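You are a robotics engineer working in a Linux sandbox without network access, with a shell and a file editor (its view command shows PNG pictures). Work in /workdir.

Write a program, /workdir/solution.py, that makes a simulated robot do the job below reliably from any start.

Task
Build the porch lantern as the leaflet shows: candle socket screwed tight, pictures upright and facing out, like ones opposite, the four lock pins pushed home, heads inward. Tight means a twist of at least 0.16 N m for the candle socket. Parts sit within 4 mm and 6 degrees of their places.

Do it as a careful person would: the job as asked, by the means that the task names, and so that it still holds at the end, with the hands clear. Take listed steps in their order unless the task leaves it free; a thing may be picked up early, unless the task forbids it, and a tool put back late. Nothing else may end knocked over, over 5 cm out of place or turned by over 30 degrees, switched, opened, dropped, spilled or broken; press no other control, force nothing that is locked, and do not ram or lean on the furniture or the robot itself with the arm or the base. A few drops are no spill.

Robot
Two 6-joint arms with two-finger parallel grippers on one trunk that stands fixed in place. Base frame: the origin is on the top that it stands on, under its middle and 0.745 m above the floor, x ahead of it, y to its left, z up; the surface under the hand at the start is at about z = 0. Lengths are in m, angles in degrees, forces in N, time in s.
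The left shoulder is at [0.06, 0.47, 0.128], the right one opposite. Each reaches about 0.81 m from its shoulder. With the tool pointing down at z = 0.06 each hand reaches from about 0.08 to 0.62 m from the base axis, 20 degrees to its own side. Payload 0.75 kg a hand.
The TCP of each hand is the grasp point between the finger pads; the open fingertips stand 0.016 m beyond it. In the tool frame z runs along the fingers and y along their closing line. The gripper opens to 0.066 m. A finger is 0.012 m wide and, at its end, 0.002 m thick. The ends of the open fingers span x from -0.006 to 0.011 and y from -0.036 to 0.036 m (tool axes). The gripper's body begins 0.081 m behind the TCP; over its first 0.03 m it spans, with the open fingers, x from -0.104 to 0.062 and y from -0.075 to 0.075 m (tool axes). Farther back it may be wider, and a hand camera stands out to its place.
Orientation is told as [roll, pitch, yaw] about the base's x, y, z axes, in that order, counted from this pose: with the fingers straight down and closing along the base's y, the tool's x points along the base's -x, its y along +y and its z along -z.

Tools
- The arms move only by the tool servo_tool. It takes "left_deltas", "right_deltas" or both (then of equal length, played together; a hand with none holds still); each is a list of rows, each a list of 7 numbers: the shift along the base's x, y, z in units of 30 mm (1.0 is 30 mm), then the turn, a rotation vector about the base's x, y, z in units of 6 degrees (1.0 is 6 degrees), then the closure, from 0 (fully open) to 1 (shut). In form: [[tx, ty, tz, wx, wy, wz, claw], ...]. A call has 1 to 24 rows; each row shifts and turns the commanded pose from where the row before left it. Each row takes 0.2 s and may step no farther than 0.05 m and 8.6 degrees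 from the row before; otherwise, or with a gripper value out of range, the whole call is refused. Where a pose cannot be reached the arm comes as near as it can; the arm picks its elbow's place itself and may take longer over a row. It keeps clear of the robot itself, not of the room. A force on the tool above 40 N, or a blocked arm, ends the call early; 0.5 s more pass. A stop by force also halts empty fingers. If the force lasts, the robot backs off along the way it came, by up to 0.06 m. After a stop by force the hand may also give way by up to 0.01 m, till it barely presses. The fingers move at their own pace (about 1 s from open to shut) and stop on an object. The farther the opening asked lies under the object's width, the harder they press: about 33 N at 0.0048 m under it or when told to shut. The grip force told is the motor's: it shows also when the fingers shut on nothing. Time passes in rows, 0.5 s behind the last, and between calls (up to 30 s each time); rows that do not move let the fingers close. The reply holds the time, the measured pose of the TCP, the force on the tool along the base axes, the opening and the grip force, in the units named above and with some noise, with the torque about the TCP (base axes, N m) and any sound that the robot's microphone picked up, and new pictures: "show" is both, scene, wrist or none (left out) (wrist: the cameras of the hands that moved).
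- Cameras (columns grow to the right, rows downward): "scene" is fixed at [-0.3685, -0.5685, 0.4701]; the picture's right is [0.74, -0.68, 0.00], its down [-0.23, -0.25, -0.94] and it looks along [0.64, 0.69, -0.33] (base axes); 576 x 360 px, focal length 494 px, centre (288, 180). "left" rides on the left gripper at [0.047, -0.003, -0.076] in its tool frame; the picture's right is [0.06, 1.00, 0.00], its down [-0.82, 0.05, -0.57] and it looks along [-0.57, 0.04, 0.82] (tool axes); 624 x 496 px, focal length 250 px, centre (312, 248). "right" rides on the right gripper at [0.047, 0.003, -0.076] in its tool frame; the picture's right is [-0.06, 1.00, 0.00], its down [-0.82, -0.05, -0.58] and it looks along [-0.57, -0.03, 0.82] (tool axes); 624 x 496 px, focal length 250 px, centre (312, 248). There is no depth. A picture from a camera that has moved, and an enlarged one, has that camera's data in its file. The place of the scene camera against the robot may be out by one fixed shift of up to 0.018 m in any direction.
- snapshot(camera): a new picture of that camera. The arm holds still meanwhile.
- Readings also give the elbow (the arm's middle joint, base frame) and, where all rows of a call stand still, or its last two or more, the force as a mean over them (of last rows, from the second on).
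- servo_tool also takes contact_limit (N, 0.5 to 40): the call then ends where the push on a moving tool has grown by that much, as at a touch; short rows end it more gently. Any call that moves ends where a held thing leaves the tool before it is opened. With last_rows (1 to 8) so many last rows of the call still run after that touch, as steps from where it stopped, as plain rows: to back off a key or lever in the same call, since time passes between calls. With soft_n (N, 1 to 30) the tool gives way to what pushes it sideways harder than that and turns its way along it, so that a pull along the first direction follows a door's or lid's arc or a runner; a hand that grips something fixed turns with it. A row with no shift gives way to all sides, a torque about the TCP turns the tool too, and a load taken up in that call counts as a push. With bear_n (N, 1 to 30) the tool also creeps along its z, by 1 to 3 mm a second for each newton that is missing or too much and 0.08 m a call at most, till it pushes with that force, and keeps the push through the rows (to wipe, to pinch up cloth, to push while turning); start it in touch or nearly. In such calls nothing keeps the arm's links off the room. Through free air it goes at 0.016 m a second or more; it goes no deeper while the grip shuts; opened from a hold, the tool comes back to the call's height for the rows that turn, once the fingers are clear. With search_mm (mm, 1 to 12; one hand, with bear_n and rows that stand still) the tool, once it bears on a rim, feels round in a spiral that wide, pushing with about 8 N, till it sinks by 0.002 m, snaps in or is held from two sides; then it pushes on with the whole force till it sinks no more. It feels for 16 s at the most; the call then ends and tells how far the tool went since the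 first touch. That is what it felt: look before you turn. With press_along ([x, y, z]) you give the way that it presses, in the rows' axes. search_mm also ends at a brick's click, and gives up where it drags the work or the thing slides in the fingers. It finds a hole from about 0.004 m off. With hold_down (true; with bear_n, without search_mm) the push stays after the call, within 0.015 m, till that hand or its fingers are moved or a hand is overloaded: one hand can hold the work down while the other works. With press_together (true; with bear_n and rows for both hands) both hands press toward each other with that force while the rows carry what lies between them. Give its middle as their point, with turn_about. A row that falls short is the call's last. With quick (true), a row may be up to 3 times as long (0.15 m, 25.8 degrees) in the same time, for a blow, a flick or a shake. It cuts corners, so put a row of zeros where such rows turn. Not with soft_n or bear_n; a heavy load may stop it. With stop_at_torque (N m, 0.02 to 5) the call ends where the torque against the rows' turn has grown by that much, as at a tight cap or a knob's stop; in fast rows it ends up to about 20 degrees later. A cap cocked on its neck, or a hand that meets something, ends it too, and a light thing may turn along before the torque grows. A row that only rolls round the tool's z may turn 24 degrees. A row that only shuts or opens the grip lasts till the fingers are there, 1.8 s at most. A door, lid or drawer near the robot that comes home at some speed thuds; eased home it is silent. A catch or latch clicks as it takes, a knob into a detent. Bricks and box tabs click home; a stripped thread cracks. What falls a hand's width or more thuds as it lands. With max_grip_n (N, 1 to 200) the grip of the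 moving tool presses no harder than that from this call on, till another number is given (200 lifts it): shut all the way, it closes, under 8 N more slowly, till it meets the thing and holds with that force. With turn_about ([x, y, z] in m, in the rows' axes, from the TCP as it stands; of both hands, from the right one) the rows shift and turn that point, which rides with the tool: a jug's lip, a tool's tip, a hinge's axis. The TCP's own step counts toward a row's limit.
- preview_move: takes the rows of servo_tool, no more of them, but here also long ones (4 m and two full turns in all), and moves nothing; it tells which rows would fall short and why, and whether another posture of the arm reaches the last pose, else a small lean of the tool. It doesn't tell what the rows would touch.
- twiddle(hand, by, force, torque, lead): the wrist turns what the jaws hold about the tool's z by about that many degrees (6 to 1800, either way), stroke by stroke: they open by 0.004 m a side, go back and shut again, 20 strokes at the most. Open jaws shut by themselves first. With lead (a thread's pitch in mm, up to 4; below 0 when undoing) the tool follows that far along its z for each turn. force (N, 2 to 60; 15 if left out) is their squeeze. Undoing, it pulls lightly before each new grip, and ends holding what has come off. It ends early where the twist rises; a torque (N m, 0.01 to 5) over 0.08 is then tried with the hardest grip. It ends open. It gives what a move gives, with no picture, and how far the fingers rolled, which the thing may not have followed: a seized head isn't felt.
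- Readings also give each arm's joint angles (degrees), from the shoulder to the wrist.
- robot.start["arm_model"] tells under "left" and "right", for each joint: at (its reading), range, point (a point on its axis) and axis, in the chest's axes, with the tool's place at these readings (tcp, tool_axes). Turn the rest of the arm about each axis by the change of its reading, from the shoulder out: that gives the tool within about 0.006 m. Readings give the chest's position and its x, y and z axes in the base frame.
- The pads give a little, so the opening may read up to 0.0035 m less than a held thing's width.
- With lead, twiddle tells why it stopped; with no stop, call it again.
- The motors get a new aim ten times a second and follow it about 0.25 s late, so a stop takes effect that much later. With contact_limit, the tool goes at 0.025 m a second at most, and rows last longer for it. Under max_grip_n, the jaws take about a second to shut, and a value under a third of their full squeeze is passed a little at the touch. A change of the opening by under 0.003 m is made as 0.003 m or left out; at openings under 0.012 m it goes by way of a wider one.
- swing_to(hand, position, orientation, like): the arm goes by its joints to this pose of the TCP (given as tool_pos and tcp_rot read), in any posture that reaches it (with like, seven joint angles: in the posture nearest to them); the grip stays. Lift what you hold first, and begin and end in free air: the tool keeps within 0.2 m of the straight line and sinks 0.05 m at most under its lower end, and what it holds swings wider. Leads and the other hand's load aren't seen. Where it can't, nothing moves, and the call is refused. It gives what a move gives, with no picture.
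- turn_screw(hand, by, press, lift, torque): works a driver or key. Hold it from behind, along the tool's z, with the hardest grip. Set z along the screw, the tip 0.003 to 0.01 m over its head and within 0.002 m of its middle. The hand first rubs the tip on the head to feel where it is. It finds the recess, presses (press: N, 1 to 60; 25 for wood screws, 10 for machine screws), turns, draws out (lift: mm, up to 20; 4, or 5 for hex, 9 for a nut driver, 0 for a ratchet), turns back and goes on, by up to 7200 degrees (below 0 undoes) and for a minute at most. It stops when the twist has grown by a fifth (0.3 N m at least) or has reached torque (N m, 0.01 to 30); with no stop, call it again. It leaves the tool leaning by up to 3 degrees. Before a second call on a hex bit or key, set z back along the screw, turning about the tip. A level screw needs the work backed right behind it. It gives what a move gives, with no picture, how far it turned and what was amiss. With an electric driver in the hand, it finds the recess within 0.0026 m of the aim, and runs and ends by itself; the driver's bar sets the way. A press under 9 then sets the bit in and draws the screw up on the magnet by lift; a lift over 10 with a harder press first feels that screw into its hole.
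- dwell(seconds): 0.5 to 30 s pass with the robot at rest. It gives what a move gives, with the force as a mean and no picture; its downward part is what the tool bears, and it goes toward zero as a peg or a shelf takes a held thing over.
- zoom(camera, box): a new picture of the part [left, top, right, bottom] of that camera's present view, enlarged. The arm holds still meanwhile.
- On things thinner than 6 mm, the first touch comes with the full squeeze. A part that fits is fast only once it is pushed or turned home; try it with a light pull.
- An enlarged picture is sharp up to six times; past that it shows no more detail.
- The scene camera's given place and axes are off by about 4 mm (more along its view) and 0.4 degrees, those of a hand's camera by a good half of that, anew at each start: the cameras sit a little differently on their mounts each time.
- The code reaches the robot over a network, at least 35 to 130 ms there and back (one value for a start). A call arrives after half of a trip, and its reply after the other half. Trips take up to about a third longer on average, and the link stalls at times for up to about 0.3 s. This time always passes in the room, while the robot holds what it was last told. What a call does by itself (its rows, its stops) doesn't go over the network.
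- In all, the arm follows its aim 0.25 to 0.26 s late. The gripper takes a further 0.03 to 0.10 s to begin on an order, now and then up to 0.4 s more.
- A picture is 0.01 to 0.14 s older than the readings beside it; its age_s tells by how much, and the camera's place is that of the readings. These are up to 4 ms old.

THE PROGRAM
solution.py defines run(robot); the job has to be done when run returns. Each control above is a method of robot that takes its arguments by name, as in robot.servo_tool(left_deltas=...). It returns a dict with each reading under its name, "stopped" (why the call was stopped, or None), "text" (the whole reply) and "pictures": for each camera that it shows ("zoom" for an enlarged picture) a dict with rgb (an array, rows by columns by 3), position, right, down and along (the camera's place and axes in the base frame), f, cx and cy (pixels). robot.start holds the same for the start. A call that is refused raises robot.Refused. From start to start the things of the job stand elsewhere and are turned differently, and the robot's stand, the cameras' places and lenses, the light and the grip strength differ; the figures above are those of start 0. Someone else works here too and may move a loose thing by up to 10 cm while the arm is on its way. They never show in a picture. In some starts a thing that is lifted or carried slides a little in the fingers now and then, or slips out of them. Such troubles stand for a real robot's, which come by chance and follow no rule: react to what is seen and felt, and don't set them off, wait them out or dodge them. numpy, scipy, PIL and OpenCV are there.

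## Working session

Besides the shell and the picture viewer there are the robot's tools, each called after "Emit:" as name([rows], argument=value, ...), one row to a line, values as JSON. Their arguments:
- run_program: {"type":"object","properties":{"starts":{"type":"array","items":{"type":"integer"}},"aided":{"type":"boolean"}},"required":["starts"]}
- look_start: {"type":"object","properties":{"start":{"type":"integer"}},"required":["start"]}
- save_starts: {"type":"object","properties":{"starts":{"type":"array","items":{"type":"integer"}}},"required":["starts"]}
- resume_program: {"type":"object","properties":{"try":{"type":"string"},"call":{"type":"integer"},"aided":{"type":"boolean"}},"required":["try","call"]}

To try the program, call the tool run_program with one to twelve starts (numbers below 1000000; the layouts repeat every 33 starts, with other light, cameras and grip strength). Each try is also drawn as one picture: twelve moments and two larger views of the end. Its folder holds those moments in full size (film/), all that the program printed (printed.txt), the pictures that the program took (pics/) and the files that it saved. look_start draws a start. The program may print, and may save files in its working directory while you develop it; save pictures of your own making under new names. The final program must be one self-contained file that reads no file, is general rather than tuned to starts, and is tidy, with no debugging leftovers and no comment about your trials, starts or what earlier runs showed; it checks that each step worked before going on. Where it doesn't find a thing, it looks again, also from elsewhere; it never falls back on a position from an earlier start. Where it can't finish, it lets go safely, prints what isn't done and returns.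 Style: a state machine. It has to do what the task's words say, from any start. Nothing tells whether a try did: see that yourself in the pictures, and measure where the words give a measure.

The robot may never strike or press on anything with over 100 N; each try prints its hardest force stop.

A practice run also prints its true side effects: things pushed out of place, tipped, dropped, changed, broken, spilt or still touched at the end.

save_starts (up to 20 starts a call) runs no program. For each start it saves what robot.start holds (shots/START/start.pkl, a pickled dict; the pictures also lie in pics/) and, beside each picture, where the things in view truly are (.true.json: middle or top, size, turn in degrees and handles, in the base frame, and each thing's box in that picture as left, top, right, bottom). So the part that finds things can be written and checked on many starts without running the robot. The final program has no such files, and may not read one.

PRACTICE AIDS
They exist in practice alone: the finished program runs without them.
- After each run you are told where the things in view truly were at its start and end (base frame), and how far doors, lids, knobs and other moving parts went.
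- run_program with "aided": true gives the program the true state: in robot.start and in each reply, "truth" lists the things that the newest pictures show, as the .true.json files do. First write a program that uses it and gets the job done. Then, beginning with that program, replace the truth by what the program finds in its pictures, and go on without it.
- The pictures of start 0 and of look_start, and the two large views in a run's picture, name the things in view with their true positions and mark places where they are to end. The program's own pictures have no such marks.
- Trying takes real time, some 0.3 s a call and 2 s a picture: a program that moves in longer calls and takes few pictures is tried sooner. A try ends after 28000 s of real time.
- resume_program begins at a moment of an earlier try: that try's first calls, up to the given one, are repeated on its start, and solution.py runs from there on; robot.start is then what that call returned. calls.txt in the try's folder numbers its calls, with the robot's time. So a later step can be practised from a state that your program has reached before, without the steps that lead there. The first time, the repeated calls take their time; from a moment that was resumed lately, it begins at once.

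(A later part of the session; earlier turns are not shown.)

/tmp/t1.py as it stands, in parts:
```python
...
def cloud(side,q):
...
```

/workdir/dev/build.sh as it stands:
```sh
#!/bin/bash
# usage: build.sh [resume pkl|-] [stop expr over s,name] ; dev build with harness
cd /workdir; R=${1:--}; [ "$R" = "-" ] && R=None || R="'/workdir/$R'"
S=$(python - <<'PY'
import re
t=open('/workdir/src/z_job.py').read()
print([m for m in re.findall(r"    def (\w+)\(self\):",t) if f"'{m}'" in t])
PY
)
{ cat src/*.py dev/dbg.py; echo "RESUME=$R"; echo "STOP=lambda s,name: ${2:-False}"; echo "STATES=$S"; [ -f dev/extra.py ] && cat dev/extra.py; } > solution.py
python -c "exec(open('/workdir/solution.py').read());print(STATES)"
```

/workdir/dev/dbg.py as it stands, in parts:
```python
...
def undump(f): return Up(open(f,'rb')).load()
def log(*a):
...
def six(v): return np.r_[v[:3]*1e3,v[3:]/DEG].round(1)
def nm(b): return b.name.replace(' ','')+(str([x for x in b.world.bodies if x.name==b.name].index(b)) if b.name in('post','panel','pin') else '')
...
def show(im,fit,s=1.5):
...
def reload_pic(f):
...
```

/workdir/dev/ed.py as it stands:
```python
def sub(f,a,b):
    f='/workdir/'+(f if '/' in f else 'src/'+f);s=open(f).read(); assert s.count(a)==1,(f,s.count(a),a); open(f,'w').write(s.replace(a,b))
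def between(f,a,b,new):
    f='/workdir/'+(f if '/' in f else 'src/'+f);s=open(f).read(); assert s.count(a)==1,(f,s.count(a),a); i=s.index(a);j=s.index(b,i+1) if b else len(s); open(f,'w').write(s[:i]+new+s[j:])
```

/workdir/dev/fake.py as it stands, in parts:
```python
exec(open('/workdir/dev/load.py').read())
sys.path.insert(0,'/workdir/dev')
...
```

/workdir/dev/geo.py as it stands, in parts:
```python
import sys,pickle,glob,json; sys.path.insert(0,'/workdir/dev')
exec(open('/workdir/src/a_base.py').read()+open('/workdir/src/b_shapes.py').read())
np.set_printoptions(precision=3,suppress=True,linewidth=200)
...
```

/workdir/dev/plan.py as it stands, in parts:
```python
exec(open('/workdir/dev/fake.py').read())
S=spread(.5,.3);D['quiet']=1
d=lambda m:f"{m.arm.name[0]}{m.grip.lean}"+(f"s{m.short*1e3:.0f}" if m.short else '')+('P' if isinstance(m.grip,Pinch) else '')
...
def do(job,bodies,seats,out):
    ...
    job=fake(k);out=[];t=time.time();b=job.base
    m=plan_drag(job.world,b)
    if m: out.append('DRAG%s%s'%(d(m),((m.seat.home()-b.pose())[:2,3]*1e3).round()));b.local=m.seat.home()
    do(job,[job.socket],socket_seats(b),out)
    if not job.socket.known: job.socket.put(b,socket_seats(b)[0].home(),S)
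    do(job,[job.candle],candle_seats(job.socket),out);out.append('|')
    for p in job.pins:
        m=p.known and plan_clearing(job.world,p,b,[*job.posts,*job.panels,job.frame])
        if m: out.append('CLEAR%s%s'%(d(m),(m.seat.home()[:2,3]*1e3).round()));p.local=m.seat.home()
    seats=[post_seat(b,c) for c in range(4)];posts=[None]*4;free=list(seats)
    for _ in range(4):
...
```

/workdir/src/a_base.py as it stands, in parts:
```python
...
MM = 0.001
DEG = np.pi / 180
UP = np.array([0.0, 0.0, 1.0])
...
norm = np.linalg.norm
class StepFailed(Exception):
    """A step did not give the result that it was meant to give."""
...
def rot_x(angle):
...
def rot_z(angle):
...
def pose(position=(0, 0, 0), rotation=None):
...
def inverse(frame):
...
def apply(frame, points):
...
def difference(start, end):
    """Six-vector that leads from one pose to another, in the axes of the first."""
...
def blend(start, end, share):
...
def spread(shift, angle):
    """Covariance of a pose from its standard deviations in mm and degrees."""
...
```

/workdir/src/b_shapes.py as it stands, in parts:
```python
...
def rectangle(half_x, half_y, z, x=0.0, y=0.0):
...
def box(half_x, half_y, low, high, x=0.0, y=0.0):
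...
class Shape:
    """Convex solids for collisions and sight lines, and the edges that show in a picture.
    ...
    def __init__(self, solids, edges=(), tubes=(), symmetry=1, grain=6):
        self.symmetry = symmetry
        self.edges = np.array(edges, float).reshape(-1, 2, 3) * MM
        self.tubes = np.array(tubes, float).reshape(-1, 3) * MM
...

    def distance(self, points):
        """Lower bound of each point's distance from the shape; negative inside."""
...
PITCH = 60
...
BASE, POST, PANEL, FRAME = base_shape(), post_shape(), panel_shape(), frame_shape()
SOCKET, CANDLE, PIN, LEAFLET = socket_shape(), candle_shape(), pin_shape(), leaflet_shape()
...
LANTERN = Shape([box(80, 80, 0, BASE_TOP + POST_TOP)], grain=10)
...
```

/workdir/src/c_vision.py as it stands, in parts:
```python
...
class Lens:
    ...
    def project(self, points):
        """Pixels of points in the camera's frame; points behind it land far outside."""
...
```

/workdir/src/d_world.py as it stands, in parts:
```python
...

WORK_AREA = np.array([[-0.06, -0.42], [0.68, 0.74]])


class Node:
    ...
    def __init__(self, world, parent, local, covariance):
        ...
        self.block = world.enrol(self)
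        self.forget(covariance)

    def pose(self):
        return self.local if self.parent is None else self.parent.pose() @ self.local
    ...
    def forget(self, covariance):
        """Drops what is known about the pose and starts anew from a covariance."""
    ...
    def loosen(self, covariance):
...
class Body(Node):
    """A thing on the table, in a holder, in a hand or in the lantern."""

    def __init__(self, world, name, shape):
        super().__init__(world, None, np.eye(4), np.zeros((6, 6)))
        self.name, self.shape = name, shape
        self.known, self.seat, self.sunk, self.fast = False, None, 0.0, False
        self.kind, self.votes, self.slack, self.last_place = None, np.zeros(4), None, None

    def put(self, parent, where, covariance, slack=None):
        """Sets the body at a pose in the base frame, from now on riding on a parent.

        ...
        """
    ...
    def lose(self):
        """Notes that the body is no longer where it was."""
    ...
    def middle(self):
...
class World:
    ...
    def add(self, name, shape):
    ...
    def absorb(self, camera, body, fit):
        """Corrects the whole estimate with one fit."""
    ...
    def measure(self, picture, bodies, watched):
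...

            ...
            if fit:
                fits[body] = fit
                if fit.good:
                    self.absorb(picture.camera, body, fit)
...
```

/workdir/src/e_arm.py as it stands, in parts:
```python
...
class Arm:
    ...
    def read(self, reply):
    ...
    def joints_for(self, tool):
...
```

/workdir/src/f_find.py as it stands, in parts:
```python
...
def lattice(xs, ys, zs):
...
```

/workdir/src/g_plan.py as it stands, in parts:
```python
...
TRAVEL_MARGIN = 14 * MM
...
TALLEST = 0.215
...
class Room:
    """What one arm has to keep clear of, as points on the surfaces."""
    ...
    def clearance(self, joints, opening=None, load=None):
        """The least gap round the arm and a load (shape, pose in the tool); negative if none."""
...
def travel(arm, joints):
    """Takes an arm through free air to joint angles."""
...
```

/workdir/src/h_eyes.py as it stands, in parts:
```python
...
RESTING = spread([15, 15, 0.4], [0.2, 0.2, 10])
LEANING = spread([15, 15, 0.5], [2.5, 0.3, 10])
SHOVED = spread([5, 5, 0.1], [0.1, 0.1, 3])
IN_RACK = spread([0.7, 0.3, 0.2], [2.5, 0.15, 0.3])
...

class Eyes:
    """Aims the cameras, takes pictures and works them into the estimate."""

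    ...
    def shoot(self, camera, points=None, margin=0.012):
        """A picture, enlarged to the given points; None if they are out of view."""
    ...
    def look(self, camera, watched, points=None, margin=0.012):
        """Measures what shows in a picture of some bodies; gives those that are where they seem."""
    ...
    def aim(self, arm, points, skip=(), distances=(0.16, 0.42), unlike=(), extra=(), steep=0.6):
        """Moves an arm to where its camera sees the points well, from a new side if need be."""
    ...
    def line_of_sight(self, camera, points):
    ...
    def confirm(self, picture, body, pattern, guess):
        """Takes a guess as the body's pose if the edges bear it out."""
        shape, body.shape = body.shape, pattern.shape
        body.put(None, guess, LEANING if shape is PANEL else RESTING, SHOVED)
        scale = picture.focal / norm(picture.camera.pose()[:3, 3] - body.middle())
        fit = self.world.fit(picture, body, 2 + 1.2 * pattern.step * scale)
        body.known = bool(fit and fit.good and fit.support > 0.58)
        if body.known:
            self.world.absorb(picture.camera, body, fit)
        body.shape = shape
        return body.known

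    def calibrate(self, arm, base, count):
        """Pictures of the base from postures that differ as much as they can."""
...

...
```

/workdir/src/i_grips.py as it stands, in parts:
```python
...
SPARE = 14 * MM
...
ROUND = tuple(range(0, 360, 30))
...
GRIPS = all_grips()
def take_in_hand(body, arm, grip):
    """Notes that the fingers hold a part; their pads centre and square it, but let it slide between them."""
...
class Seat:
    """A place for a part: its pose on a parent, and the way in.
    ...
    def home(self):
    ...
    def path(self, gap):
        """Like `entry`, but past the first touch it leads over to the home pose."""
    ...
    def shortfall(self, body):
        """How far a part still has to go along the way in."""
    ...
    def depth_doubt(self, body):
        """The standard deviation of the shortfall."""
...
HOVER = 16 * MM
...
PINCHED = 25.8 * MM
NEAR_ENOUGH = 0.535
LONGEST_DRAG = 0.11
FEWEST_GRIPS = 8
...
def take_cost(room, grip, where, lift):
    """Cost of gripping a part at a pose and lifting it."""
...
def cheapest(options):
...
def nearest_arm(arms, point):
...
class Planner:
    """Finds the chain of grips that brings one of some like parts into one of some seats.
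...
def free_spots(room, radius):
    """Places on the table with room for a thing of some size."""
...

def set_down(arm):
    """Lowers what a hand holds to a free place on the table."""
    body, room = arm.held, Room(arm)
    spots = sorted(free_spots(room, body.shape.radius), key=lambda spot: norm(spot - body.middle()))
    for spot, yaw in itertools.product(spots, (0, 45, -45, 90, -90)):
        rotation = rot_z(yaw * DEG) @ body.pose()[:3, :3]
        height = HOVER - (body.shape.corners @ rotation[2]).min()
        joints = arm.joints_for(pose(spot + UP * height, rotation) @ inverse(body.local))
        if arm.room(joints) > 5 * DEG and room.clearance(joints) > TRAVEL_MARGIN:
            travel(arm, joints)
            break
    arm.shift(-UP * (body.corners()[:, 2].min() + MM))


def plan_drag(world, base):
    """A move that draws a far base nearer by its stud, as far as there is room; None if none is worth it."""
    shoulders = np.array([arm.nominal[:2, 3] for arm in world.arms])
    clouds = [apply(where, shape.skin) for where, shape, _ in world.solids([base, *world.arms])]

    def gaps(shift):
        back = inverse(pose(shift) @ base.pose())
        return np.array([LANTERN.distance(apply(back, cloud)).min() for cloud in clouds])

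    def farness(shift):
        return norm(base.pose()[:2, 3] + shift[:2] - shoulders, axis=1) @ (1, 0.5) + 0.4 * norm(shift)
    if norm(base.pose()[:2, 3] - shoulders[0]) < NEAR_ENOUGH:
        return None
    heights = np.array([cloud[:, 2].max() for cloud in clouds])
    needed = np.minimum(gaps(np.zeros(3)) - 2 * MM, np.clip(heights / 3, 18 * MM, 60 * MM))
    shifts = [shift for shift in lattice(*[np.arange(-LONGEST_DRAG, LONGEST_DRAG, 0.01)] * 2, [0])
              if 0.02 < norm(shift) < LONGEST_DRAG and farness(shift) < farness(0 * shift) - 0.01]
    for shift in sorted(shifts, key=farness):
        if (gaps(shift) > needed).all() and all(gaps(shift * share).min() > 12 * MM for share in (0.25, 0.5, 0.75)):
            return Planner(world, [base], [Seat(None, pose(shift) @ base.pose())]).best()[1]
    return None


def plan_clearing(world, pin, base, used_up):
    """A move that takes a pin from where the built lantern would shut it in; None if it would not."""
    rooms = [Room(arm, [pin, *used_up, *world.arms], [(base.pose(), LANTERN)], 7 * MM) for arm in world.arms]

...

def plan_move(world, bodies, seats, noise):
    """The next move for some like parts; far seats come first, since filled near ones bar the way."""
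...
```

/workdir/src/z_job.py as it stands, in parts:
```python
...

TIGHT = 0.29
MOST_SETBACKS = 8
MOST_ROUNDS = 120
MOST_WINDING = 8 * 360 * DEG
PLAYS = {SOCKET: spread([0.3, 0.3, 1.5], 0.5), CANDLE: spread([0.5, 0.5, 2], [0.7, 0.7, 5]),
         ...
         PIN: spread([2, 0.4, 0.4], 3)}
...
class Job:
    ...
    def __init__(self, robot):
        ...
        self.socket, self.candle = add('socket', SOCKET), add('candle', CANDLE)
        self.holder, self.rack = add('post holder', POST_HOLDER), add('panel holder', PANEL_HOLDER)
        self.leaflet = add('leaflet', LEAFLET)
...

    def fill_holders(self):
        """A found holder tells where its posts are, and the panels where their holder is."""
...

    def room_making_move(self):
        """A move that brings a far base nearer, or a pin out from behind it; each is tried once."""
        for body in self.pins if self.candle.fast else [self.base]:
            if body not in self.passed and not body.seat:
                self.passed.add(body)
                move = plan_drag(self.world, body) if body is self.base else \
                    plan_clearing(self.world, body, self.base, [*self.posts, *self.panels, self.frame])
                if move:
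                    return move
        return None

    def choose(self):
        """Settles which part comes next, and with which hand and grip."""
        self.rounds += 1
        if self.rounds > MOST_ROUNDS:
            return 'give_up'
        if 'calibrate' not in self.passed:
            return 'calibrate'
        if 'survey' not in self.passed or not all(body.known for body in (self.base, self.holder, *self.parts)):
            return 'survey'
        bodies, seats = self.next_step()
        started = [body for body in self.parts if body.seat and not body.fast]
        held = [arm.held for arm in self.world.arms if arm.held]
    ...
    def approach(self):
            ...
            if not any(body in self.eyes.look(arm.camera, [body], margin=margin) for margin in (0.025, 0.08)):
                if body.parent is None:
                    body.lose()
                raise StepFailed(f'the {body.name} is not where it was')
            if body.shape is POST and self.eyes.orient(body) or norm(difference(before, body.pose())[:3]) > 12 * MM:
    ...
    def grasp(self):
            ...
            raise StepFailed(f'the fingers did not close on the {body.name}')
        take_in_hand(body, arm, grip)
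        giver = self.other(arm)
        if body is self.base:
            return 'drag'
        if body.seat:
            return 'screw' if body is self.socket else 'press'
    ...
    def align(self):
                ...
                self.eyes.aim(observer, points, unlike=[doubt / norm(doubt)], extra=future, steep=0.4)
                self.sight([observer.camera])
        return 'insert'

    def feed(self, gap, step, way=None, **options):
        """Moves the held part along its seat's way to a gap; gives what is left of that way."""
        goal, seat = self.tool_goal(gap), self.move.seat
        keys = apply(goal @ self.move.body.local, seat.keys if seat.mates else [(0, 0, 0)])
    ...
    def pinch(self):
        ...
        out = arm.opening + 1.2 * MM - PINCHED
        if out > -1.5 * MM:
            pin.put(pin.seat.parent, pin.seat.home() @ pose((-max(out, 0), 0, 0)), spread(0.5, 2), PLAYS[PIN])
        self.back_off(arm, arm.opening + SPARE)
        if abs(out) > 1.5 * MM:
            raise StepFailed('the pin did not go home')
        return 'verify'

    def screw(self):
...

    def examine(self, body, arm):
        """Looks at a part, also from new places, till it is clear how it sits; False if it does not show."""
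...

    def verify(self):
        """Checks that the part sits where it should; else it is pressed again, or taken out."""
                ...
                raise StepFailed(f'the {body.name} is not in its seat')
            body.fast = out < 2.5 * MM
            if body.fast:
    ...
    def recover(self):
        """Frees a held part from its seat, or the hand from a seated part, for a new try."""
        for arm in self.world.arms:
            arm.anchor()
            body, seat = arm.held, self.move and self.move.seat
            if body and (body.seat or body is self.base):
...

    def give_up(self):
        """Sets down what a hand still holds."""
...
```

```bash
cd /workdir; cat > /tmp/e2.py <<'E'
import sys;sys.path.insert(0,'/workdir/dev')
from ed import *
between('i_grips.py','def set_down(arm):','def plan_move(','''def set_down(arm):
    """Lowers what a hand holds to a free place on the table, as nearly upright as may be."""
    body, room = arm.held, Room(arm)
    spots = sorted(free_spots(room, min(body.shape.radius, 0.06)), key=lambda spot: norm(spot - body.middle()))
    for tilt, spot, yaw in itertools.product((0, 45, -45, 90, -90), spots, ROUND):
        rotation = rot_z(yaw * DEG) @ rot_x(tilt * DEG)
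        height = HOVER - (body.shape.corners @ rotation[2]).min()
        joints = arm.joints_for(pose(spot + UP * height, rotation) @ inverse(body.local))
        if arm.room(joints) > 5 * DEG and room.clearance(joints, load=(body.shape, body.local)) > TRAVEL_MARGIN:
            travel(arm, joints)
            arm.shift(-UP * (body.corners()[:, 2].min() + MM))
            return
    raise StepFailed(f'there is no place to set the {body.name} down')


def building_place(world, base, movable):
    """The pose, near the base's own, at which the arms reach all its corners; small things may have to make way."""
    shoulders = np.array([arm.nominal[:2, 3] for arm in world.arms])
    solids = world.solids([base, *world.arms])
    clouds = [apply(where, shape.skin) for where, shape, _ in solids]
    small = np.array([owner in movable for _, _, owner in solids])

    def gaps(shift):
        back = inverse(pose(shift) @ base.pose())
        return np.array([LANTERN.distance(apply(back, cloud)).min() for cloud in clouds])

    def farness(shift):
        corners = apply(pose(shift) @ base.pose(), rectangle(PITCH, PITCH, 0) * MM)[:, None, :2]
        reaches = norm(corners - shoulders, axis=2)
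        return max(reaches.min(1).max(), EASY_REACH) + 0.4 * max(reaches[:, 0].max() - EASY_REACH - 0.04, 0) \\
            + 0.15 * norm(shift)
    heights = np.array([cloud[:, 2].max() for cloud in clouds])
    needed = np.minimum(gaps(np.zeros(3)) - 2 * MM, np.clip(heights / 3, 18 * MM, 60 * MM))
    best = (farness(np.zeros(3)) - 8 * MM, np.zeros(3))
    for shift in lattice(*[np.arange(-LONGEST_DRAG, LONGEST_DRAG, 0.01)] * 2, [0]):
        if 0.02 < norm(shift) < LONGEST_DRAG and farness(shift) < best[0]:
            barring = (gaps(shift) < needed) | (np.min([gaps(shift * k / 4) for k in (1, 2, 3)], 0) < 12 * MM)
            if not barring[~small].any():
                best = cheapest([best, (farness(shift) + 12 * MM * barring.sum(), shift)])
    return pose(best[1]) @ base.pose()


def plan_clearing(world, body, future, used_up):
    """A move that takes a small part from where future solids would hit it or shut it in; else None."""
    rooms = [Room(arm, [body, *used_up, *world.arms], future, 7 * MM) for arm in world.arms]

    def gap(where):
        return min(shape.distance(apply(inverse(frame) @ where, body.shape.skin)).min() for frame, shape in future)

    def suits(where, count):
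        costs = (take_cost(room, grip, where, HOVER) for room in rooms for grip in GRIPS[body.shape])
        return gap(where) > 10 * MM and len(list(itertools.islice(filter(np.isfinite, costs), count))) == count
    if gap(body.pose()) > 0.15 or suits(body.pose(), FEWEST_GRIPS):
        return None
    spots = free_spots(Room(world.arms[0], [body, *world.arms]), body.shape.radius + 0.02)
    spots.sort(key=lambda spot: abs(norm(spot - nearest_arm(world.arms, body.middle()).nominal[:3, 3]) - 0.42)
               - min(gap(pose(spot)), 0.14))
    places = (pose(spot, rot_z(yaw * DEG)) for spot in spots for yaw in (0, 60, 120, 180, 240, 300))
    roomy = (place for place in places if suits(place, 2 * FEWEST_GRIPS))
    seats = [Seat(None, place) for place in itertools.islice(roomy, 6)]
    return Planner(world, [body], seats).best()[1] if seats else None


''')
sub('i_grips.py','NEAR_ENOUGH = 0.535','EASY_REACH = 0.56')
between('z_job.py','    def room_making_move(self):','    def choose(self):','''    def room_making_move(self):
        """A move that clears the place where the lantern is to stand, or draws a far base there; each is tried once."""
        small = [self.socket, self.candle, *self.pins]
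        for body in (*small, self.base):
            if body in self.passed or self.socket.seat:
                continue
            self.passed.add(body)
            goal = building_place(self.world, self.base, small if body in small else [])
            future = [(blend(self.base.pose(), goal, share), BASE) for share in (0.5, 1)]
            if body in self.pins:
                move = plan_clearing(self.world, body, future + [(goal, LANTERN)], self.parts[:-4])
            elif np.allclose(goal, self.base.pose()):
                move = None
            elif body in small:
                move = plan_clearing(self.world, body, future, [])
            else:
                move = Planner(self.world, [body], [Seat(None, goal)]).best()[1]
            if move:
                return move
        return None

''')
s=open('/workdir/dev/plan.py').read()
a=s.index("    m=plan_drag(");b=s.index("    do(job,[job.socket]")
s=s[:a]+'''    W=lambda:norm(apply(b.pose(),rectangle(PITCH,PITCH,0)*MM)[:,None,:2]-np.array([a.nominal[:2,3] for a in job.world.arms]),axis=2).min(1).max()
    out.append('W%.0f'%(W()*1e3))
    for x in [job.socket,job.candle,*job.pins]:
        if not x.known: job.passed.add(x)
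    while (m:=job.room_making_move()):
        out.append('%s:%s%s'%(nm(m.body),d(m),((m.seat.home()-m.body.pose())[:2,3]*1e3).round()));m.body.local=m.seat.home()
    out.append('W%.0f'%(W()*1e3))
    if len(sys.argv)>2: print(k,' '.join(out),f'{time.time()-t:.0f}s',flush=True);continue
'''+s[b:]
a=s.index("    for p in job.pins:\n        m=p.known");b=s.index("    seats=[post_seat")
s=s[:a]+s[b:];open('/workdir/dev/plan.py','w').write(s)
E
python /tmp/e2.py; (python dev/plan.py "range(0,33,2)" x > /tmp/p1.txt 2>&1 & python dev/plan.py "range(1,33,2)" x > /tmp/p2.txt 2>&1; wait); sort -n /tmp/p1.txt /tmp/p2.txt
```

```text
0 W558 W558 0s
1 W539 W539 0s
2 W598 pin1:l0[-374.  -69.] base:l8[-60.  10.] W565 6s
3 W625 pin1:l0[-175.  -83.] base:l8[-60.  50.] W560 5s
4 W544 W544 0s
5 W548 pin1:l0[-174.  -76.] W548 3s
6 W490 W490 0s
7 W594 base:l0[-40.  -0.] W569 2s
8 W558 W558 0s
9 W548 pin3:l8[-362. -102.] W548 4s
10 W552 W552 0s
11 W571 pin1:l8[-367. -136.] W571 4s
12 W653 candle:l0[-185.  149.] base:l8[-100.   30.] W559 5s
13 W529 W529 0s
14 W605 pin3:l0[216. 319.] base:l0[-70. -10.] W559 5s
15 W580 pin2:l0[184. 207.] base:l0[-30. -10.] W559 5s
16 W606 base:l8[-40.  40.] W550 2s
17 W557 W557 0s
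18 W621 base:l0[-80.  10.] W562 2s
19 W509 W509 0s
20 W534 pin0:l-16[-267.   -2.] W534 3s
21 W613 candle:r8[-350.  -92.] base:l0[-40.  40.] W560 7s
22 W573 W573 0s
23 W532 pin3:l16[-364.  -96.] W532 3s
24 W578 pin2:r16[-349.   69.] base:l0[-20. -10.] W558 7s
25 W445 W445 0s
26 W564 W564 0s
27 W490 W490 0s
28 W558 W558 0s
29 W625 candle:l0[-101.   76.] base:l8[-100.  -20.] W569 9s
30 W531 W531 0s
31 W610 base:l0[-70. -10.] W558 2s
32 W603 pin1:l0[-123. -161.] pin2:l0[-164.  199.] base:l0[-100.   10.] W533 11s
```

```bash
cd /workdir; cat > /tmp/t4.py <<'E'
import re,glob,collections,sys
for f in sorted(glob.glob('runs/%s_start*/log.txt'%sys.argv[1])):
    ag=collections.defaultdict(lambda:.8);low={};out=[]
    for l in open(f):
        m=re.match(r'\[(\d+) p\d+ \d+s\] o(\d+) (\w+) z[\d.]+ (.*)',l)
        if not m: continue
        d={}
        for e in m[4].split('|'):
            p=e.split()
            if len(p)>3:
                if p[0] not in d or float(p[2])>d[p[0]][1]+.1: d[p[0]]=(int(p[1]),float(p[2]))
        for n,(c,s) in d.items():
            ag[n]=(ag[n]*80+s*c)/(80+c)
            if ag[n]<.47 and n not in low: out.append(f'{n}@o{m[2]}{m[3][0]}({c},{s})={ag[n]:.2f}');low[n]=1
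            if ag[n]>.55: low.pop(n,None)
    print(f.split('/')[1],' '.join(out))
E
python /tmp/t4.py 034
```

```text
034_start13 
034_start19 pin0@o248l(83,0.28)=0.47
034_start2 
034_start21 
034_start25 
034_start4 post2@o040l(29,0.14)=0.46 post1@o074r(47,0.38)=0.46
034_start6 
034_start9 panel2@o147r(58,0.21)=0.42 panel1@o156s(89,0.3)=0.41 panel1@o297r(77,0.19)=0.38
```

```bash
cd /workdir; cat > /tmp/e3.py <<'E'
import sys;sys.path.insert(0,'/workdir/dev')
from ed import *
sub('i_grips.py','best = (farness(np.zeros(3)) - 8 * MM, np.zeros(3))','best = (farness(np.zeros(3)) - 20 * MM, np.zeros(3))')
sub('b_shapes.py','''        self.symmetry = symmetry
''','''        self.solids, self.symmetry = solids, symmetry
''')
sub('d_world.py','''WORK_AREA = np.array([[-0.06, -0.42], [0.68, 0.74]])
''','''WORK_AREA = np.array([[-0.06, -0.42], [0.68, 0.74]])
TRUSTED, DOUBTED = 0.75, 0.4
''')
sub('d_world.py','''    """A thing on the table, in a holder, in a hand or in the lantern."""
''','''    """A thing on the table, in a holder, in a hand or in the lantern.

    Its agreement is the share of its edges, and of those of its load, that showed in the last pictures.
    """
''')
sub('d_world.py','''        self.kind, self.votes, self.slack, self.last_place = None, np.zeros(4), None, None
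''','''        self.kind, self.votes, self.slack, self.last_place = None, np.zeros(4), None, None
        self.agreement, self.origin = TRUSTED, None
''')
sub('d_world.py','''        self.forget(covariance)

    def unseat(self):''','''        self.agreement = TRUSTED
        self.forget(covariance)

    def root(self):
        """The body on the table, or in a hand, that carries this one."""
        return self.parent.root() if isinstance(self.parent, Body) else self

    def load(self):
        return [body for body in self.world.bodies if body.known and body is not self and body.root() is self]

    def miss(self):
        """Notes that the body did not show, so that it and its carrier are sought."""
        self.agreement = self.root().agreement = 0.0

    def unseat(self):''')
sub('d_world.py','''                fits[body] = fit
''','''                fits[body], root = fit, body.root()
                if root.parent is None:
                    root.agreement += (fit.support - root.agreement) * fit.count / (fit.count + 80)
''')
sub('h_eyes.py','''    def calibrate(self, arm, base, count):''','''    def relocate(self, arm, body):
        """Finds a large thing that may have been shifted with all that stands in it."""
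        load, start, shape, lines = body.load(), body.pose(), body.shape, []
        members = [(inverse(start) @ member.pose(), member.shape) for member in (body, *load)]
        whole = Shape([apply(where, solid * MM) / MM for where, part in members for solid in part.solids],
                      np.vstack([apply(where, part.edges) / MM for where, part in members]), grain=30)
        surroundings = body.middle() + box(130, 130, 0, 60) * MM
        for _ in range(3):
            self.aim(arm, surroundings, [body, *load], (0.4, 0.55), lines, steep=0.8)
            lines.append(self.line_of_sight(arm.camera, surroundings))
            picture = self.shoot(arm.camera, np.r_[surroundings, apply(start, whole.corners)], 0.05)
            with as_shape(body, whole, load):
                if picture and self.search(picture, body):
                    return True
        return False

    def search(self, picture, body):
        """Tries a grid of places and turns round a body's pose, and takes the one that its edges bear out."""
        start, covariance, best = body.pose(), body.world.covariance.copy(), (0.0, None)
        shifts = [shift for shift in lattice(*[np.arange(-0.1, 0.11, 0.05)] * 2, [0]) if norm(shift) < 0.115]
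        for yaw in (0, 12, -12, 24, -24, 38, -38):
            for shift in shifts:
                body.put(None, pose(shift) @ start @ pose(rotation=rot_z(yaw * DEG)), ASTRAY, SHOVED)
                fit = self.world.fit(picture, body)
                if fit and fit.good and fit.count > 80 and fit.support > best[0]:
                    best = (fit.support, fit, body.pose())
            if best[0] > 0.62:
                body.put(None, best[2], ASTRAY, SHOVED)
                self.world.absorb(picture.camera, body, best[1])
                return True
        body.local, body.world.covariance = start, covariance
        return False

    def calibrate(self, arm, base, count):''')
sub('h_eyes.py','''        shape, body.shape = body.shape, pattern.shape
        body.put(None, guess, LEANING if shape is PANEL else RESTING, SHOVED)
        scale = picture.focal / norm(picture.camera.pose()[:3, 3] - body.middle())
        fit = self.world.fit(picture, body, 2 + 1.2 * pattern.step * scale)
        body.known = bool(fit and fit.good and fit.support > 0.58)
        if body.known:
            self.world.absorb(picture.camera, body, fit)
        body.shape = shape
        return body.known
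''','''        body.put(None, guess, LEANING if body.shape is PANEL else RESTING, SHOVED)
        scale = picture.focal / norm(picture.camera.pose()[:3, 3] - body.middle())
        with as_shape(body, pattern.shape):
            fit = self.world.fit(picture, body, 2 + 1.2 * pattern.step * scale)
        body.known = bool(fit and fit.good and fit.support > 0.58)
        if body.known:
            self.world.absorb(picture.camera, body, fit)
        return body.known
''')
sub('h_eyes.py','''class Eyes:
''','''@contextlib.contextmanager
def as_shape(body, shape, included=()):
    """Lets another shape stand for a body, and for others that the shape includes."""
    own, body.shape = body.shape, shape
    for other in included:
        other.known = False
    try:
        yield
    finally:
        body.shape = own
        for other in included:
            other.known = True


class Eyes:
''')
sub('h_eyes.py','''SHOVED = ''','''ASTRAY = spread([20, 20, 0.2], [0.1, 0.1, 5])
SHOVED = ''')
# job
sub('z_job.py','''    def fill_holders(self):''','''    def seek(self):
        """Looks for a thing that the pictures no longer show where it was, with the hands kept high."""
        body = min(self.doubted(), key=lambda one: one.parent is not None)
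        body.agreement = TRUSTED
        if body.parent is None and body in self.parts:
            body.lose()
        elif body.parent is None:
            self.world.floor = TALLEST
            for arm in self.world.arms:
                self.park(arm)
            if not self.eyes.relocate(self.free_arm(body.middle()), body) and (body.load() or body is self.base):
                body.miss()
                raise StepFailed(f'the {body.name} was not found again')
        else:
            body.loosen(body.slack)
            if not self.examine(body, self.free_arm(body.middle()), 2):
                body.lose()
        return 'choose'

    def doubted(self):
        return [body for body in self.world.bodies if body.known and body.agreement < DOUBTED
                and body not in (self.left.held, self.right.held)]

    def fill_holders(self):''')
sub('z_job.py','''        if 'survey' not in self.passed or not all(''','''        self.world.floor = 0.0
        if self.doubted():
            return 'seek'
        if 'survey' not in self.passed or not all(''')
sub('z_job.py','''                if body.parent is None:
                    body.lose()
                raise StepFailed(f'the {body.name} is not where it was')''','''                body.miss()
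                raise StepFailed(f'the {body.name} is not where it was')''')
sub('z_job.py','''        take_in_hand(body, arm, grip)
        giver = self.other(arm)
''','''        giver = self.other(arm)
        body.origin = (body.parent, body.local, body.sunk, body.slack) if body.sunk else None
        take_in_hand(body, arm, grip)
''')
sub('z_job.py','''                self.sight([observer.camera])
        return 'insert'
''','''                self.sight([observer.camera])
        if self.base.agreement < DOUBTED + 0.1:
            self.base.miss()
            raise StepFailed('the base is not where it was')
        return 'insert'
''')
sub('z_job.py','''        if out > -1.5 * MM:
            pin.put(pin.seat.parent, pin.seat.home() @ pose((-max(out, 0), 0, 0)), spread(0.5, 2), PLAYS[PIN])
        self.back_off(arm, arm.opening + SPARE)
        if abs(out) > 1.5 * MM:
            raise StepFailed('the pin did not go home')
        return 'verify'
''','''        out, doubt = (max(out, 0), 0.5) if out > -1.5 * MM else (pin.seat.shortfall(pin) / 2, 8)
        pin.put(pin.seat.parent, pin.seat.home() @ pose((-out, 0, 0)), spread([doubt, 0.5, 0.5], 2), PLAYS[PIN])
        self.back_off(arm, arm.opening + SPARE)
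        return 'verify'
''')
between('z_job.py','    def examine(self','    def verify(self','''    def examine(self, body, arm, first_view=0):
        """Looks at a part, also from new places, till it is clear how it sits; False if it does not show.

        A look from above tells the height poorly, so a part that seems to stand out is looked at again.
        """
        seen, lines, seat = False, [], body.seat
        for view in range(first_view, 4):
            if view > 1:
                self.eyes.aim(arm, body.corners(), [body], unlike=lines, steep=0.5)
            camera = self.eyes.scene if view == 1 else arm.camera
            seen |= body in self.eyes.look(camera, [body, self.base], body.corners(), 0.03)
            lines.append(self.eyes.line_of_sight(arm.camera, body.corners()))
            if seen and (not seat or seat.depth_doubt(body) < MM):
                if not seat or view or not seat.way[2] or seat.shortfall(body) < HOME:
                    break
                body.loosen(spread([0, 0, 3], 0))
        return seen

''')
sub('z_job.py','''            body.lose()
            raise StepFailed(f'the {body.name} is not where it was left')''','''            body.miss()
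            raise StepFailed(f'the {body.name} is not where it was left')''')
sub('z_job.py','body.fast = out < 2.5 * MM','body.fast = out < HOME')
sub('z_job.py','TIGHT = 0.29\n','TIGHT = 0.29\nHOME = 2.5 * MM\n')
sub('z_job.py','''        """Frees a held part from its seat, or the hand from a seated part, for a new try."""
''','''        """Frees a held part from its seat, or the hand from a seated part, for a new try."""
        if self.move and not self.move.body.known:
            self.guess_fall(self.move.body, self.move.seat)
''')
sub('z_job.py','''    def give_up(self):''','''    def guess_fall(self, body, seat):
        """A part that slipped right over its holder or its seat is first sought there."""
        def over(where):
            return norm((where - body.pose())[:2, 3]) < 12 * MM
        if body.origin and over(body.origin[0].pose() @ body.origin[1]):
            holder, local, body.sunk, slack = body.origin
            body.put(holder, holder.pose() @ local, slack)
        elif seat and seat.mates and over(seat.home()):
            body.put(seat.parent, seat.home(), PLAYS[body.shape] + spread(np.abs(seat.way) * 8, 0))
            body.seat, seat.body = seat, body
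        body.agreement, self.move = 0.0, None

    def give_up(self):''')
E
python /tmp/e3.py; python dev/lint.py 2>&1 | tail; cat > /tmp/t5.py <<'E'
exec(open('/workdir/dev/load.py').read())
import builtins
def log(*a): pass
rng=np.random.default_rng(1)
for run_,pics in (('034_start4',(14,17,20,26,34)),('034_start9',(16,22,30,)),('034_start19',(17,24,33))):
    fin=undump(sorted(glob.glob(f'runs/{run_}/s*_approach.pkl'))[0])[0]
    for n in range(13,45):
        w,p=reload_pic(f'runs/{run_}/w{n:03d}.pkl')
        if p.focal>p.camera.lens.focal*1.2: continue
        for b,f in zip(w.bodies,fin.world.bodies):
            b.agreement=.75
            b.parent=w.nodes[fin.world.nodes.index(f.parent)] if f.parent else None;b.local=f.local;b.known=f.known;b.slack=f.slack;b.forget(spread(.5,.3))
        for body in w.bodies:
            if body.name not in('post holder','panel holder'): continue
            px=p.project(apply(inverse(p.camera.pose()),body.middle()+UP*.06))
            if not(100<px[0]<520 and 50<px[1]<220): continue
            true=body.pose();a=rng.uniform(0,6.3);body.local=pose(np.array([np.cos(a),np.sin(a),0])*rng.uniform(.05,.1))@true@pose(rotation=rot_z(rng.uniform(-.3,.3)))
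            load,start=body.load(),body.pose()
            members = [(inverse(start) @ member.pose(), member.shape) for member in (body, *load)]
            whole = Shape([apply(where, solid * MM) / MM for where, part in members for solid in part.solids],np.vstack([apply(where, part.edges) / MM for where, part in members]), grain=30)
            e=Eyes.__new__(Eyes);e.world=w;t=time.time();D['fits']=[];D['inm']=1
            with as_shape(body,whole,load): r=e.search(p,body)
            s=sorted((float(x.split()[2]) for x in D['fits']),reverse=True)
            print(run_,n,body.name,r,six(difference(true,body.pose())),'%.0fs'%(time.time()-t),s[:8],flush=True);body.local=true
E
timeout 400 python /tmp/t5.py
```

```text
unused local point relay_costs
unused local low free_spots
unused local back gaps
unused local quarter study_panels
unused local kind genexpr
unused global Exception
unused global tuple
unknown attrs {'start', 'equations', 'simplices', 'Refused'}
never read {'samples', '__len__'}
long lines 1 lines 2645
034_start4 14 panel holder True [-0.3  0.2 -0.   0.  -0.  -0.4] 2s [0.84, 0.84, 0.83, 0.83, 0.67, 0.46, 0.38, 0.37]
034_start4 26 panel holder True [-1.2 -0.3  0.1  0.1 -0.  -0.3] 2s [0.77, 0.77, 0.77, 0.77, 0.77, 0.77, 0.77, 0.41]
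034_start4 31 panel holder True [-0.1 -1.8  0.1  0.   0.  -0.4] 2s [0.72, 0.72, 0.72, 0.71, 0.71, 0.71, 0.55, 0.43]
034_start4 34 post holder False [ 22.6 -84.7  -0.2  -0.    0.    1.3] 13s [0.53, 0.53, 0.53, 0.53, 0.53, 0.53, 0.53, 0.53]
034_start4 35 post holder False [74.1 50.1  0.3  0.  -0.  -6.8] 8s [0.73, 0.72, 0.71, 0.71, 0.69, 0.67, 0.67, 0.64]
034_start4 37 post holder True [-0.5 -0.2  0.1  0.  -0.   0.2] 1s [0.65, 0.65, 0.65, 0.65, 0.64, 0.64, 0.64, 0.62]
034_start4 38 panel holder True [0.4 0.3 0.1 0.  0.  0. ] 1s [0.86, 0.86, 0.86, 0.86, 0.86, 0.86, 0.86, 0.55]
034_start4 41 panel holder True [ 0.2 -0.2  0.  -0.  -0.   0.1] 1s [0.8, 0.79, 0.79, 0.52, 0.42, 0.37, 0.34, 0.31]
034_start4 43 post holder False [-11.8 -85.4  -0.3  -0.    0.    1.4] 10s [0.53, 0.53, 0.52, 0.52, 0.52, 0.52, 0.52, 0.52]
034_start9 24 post holder True [ 2.5  0.8 -0.2  0.  -0.   0. ] 1s [0.7, 0.7, 0.7, 0.7, 0.7, 0.7, 0.7, 0.7]
034_start9 24 panel holder True [ 0.8  1.6  0.  -0.1  0.  -0.1] 1s [0.82, 0.82, 0.82, 0.82, 0.82, 0.82, 0.82, 0.69]
034_start9 36 post holder True [ 0.2 -1.6 -0.  -0.   0.  -0. ] 1s [0.8, 0.8, 0.8, 0.8, 0.5, 0.5, 0.46, 0.43]
034_start19 22 panel holder True [-2.  -5.  -0.  -0.   0.  -0.1] 2s [0.7, 0.7, 0.7, 0.7, 0.7, 0.5, 0.4, 0.4]
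034_start19 34 post holder True [-7.2 -1.7  0.   0.  -0.  -0.1] 1s [0.68, 0.68, 0.67, 0.67, 0.67, 0.4, 0.33, 0.33]
034_start19 40 post holder True [-6.2 -0.2  0.2  0.   0.  -0.2] 2s [0.63, 0.63, 0.62, 0.62, 0.62, 0.62, 0.32, 0.32]
```

```bash
cd /workdir; /usr/bin/time -f "%M KB" python dev/plan.py "[29]" 2>&1 | tail -3; dev/build.sh; df -h /workdir | tail -1; du -sh runs
```

```text
bash: line 58: /usr/bin/time: No such file or directory
['calibrate', 'survey', 'seek', 'study_posts', 'study_panels', 'choose', 'approach', 'grasp', 'drag', 'carry', 'align', 'insert', 'press', 'pinch', 'screw', 'regrip', 'release', 'verify', 'inspect', 'recover', 'give_up', 'finish']
/dev/vda        252G  3.6G   78G   5% /
2.0G	runs
```

```bash
cd /workdir; echo "import resource;print(resource.getrusage(0).ru_maxrss/1e3,'MB')" >> dev/plan.py; python dev/plan.py "[29]" 2>&1 | tail -3 & python dev/plan.py "[2]" 2>&1 | tail -3; wait; free -m
```

```text
2 [374  29] 82 W598 pin1:l0[-374.  -69.] base:l8[-60.  10.] W565 0.9:l0 1.2:r16 | 1.4:l40 1.0:l24 1.1:l24 0.9:l0 | 2.8:r48s40 5.4:r0>l60s56 5.2:r30>l64s56 5.4:r0>l60s56 | 1.4:l-24 | 2.5:l40s12/r40P 2.3:r16s12/r8P 2.4:l-24s12/l24P 2.5:l-16s12/l0P 64s
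119.12 MB
29 [346  28] 52 W625 candle:l0[-101.   76.] base:l8[-100.  -20.] W569 2.0:r0Tl0 0.9:l0 | 1.2:l32 1.1:l24 0.9:l0 0.9:l0 | 4.5:r30>l-40s40 7.6:r32>l45>r90>l32s24 3.1:r48s40 5.9:r8>l75>r40s32 | 1.2:l16 | 3.2:l0Tr16s12/l-24P 3.3:l0Tl16s12/r32P 2.4:l16s12/l16P 2.9:l-40s17/l0P 69s
119.308 MB
               total        used        free      shared  buff/cache   available
Mem:            3984         363        3469          13         385        3621
Swap:              0           0           0
```

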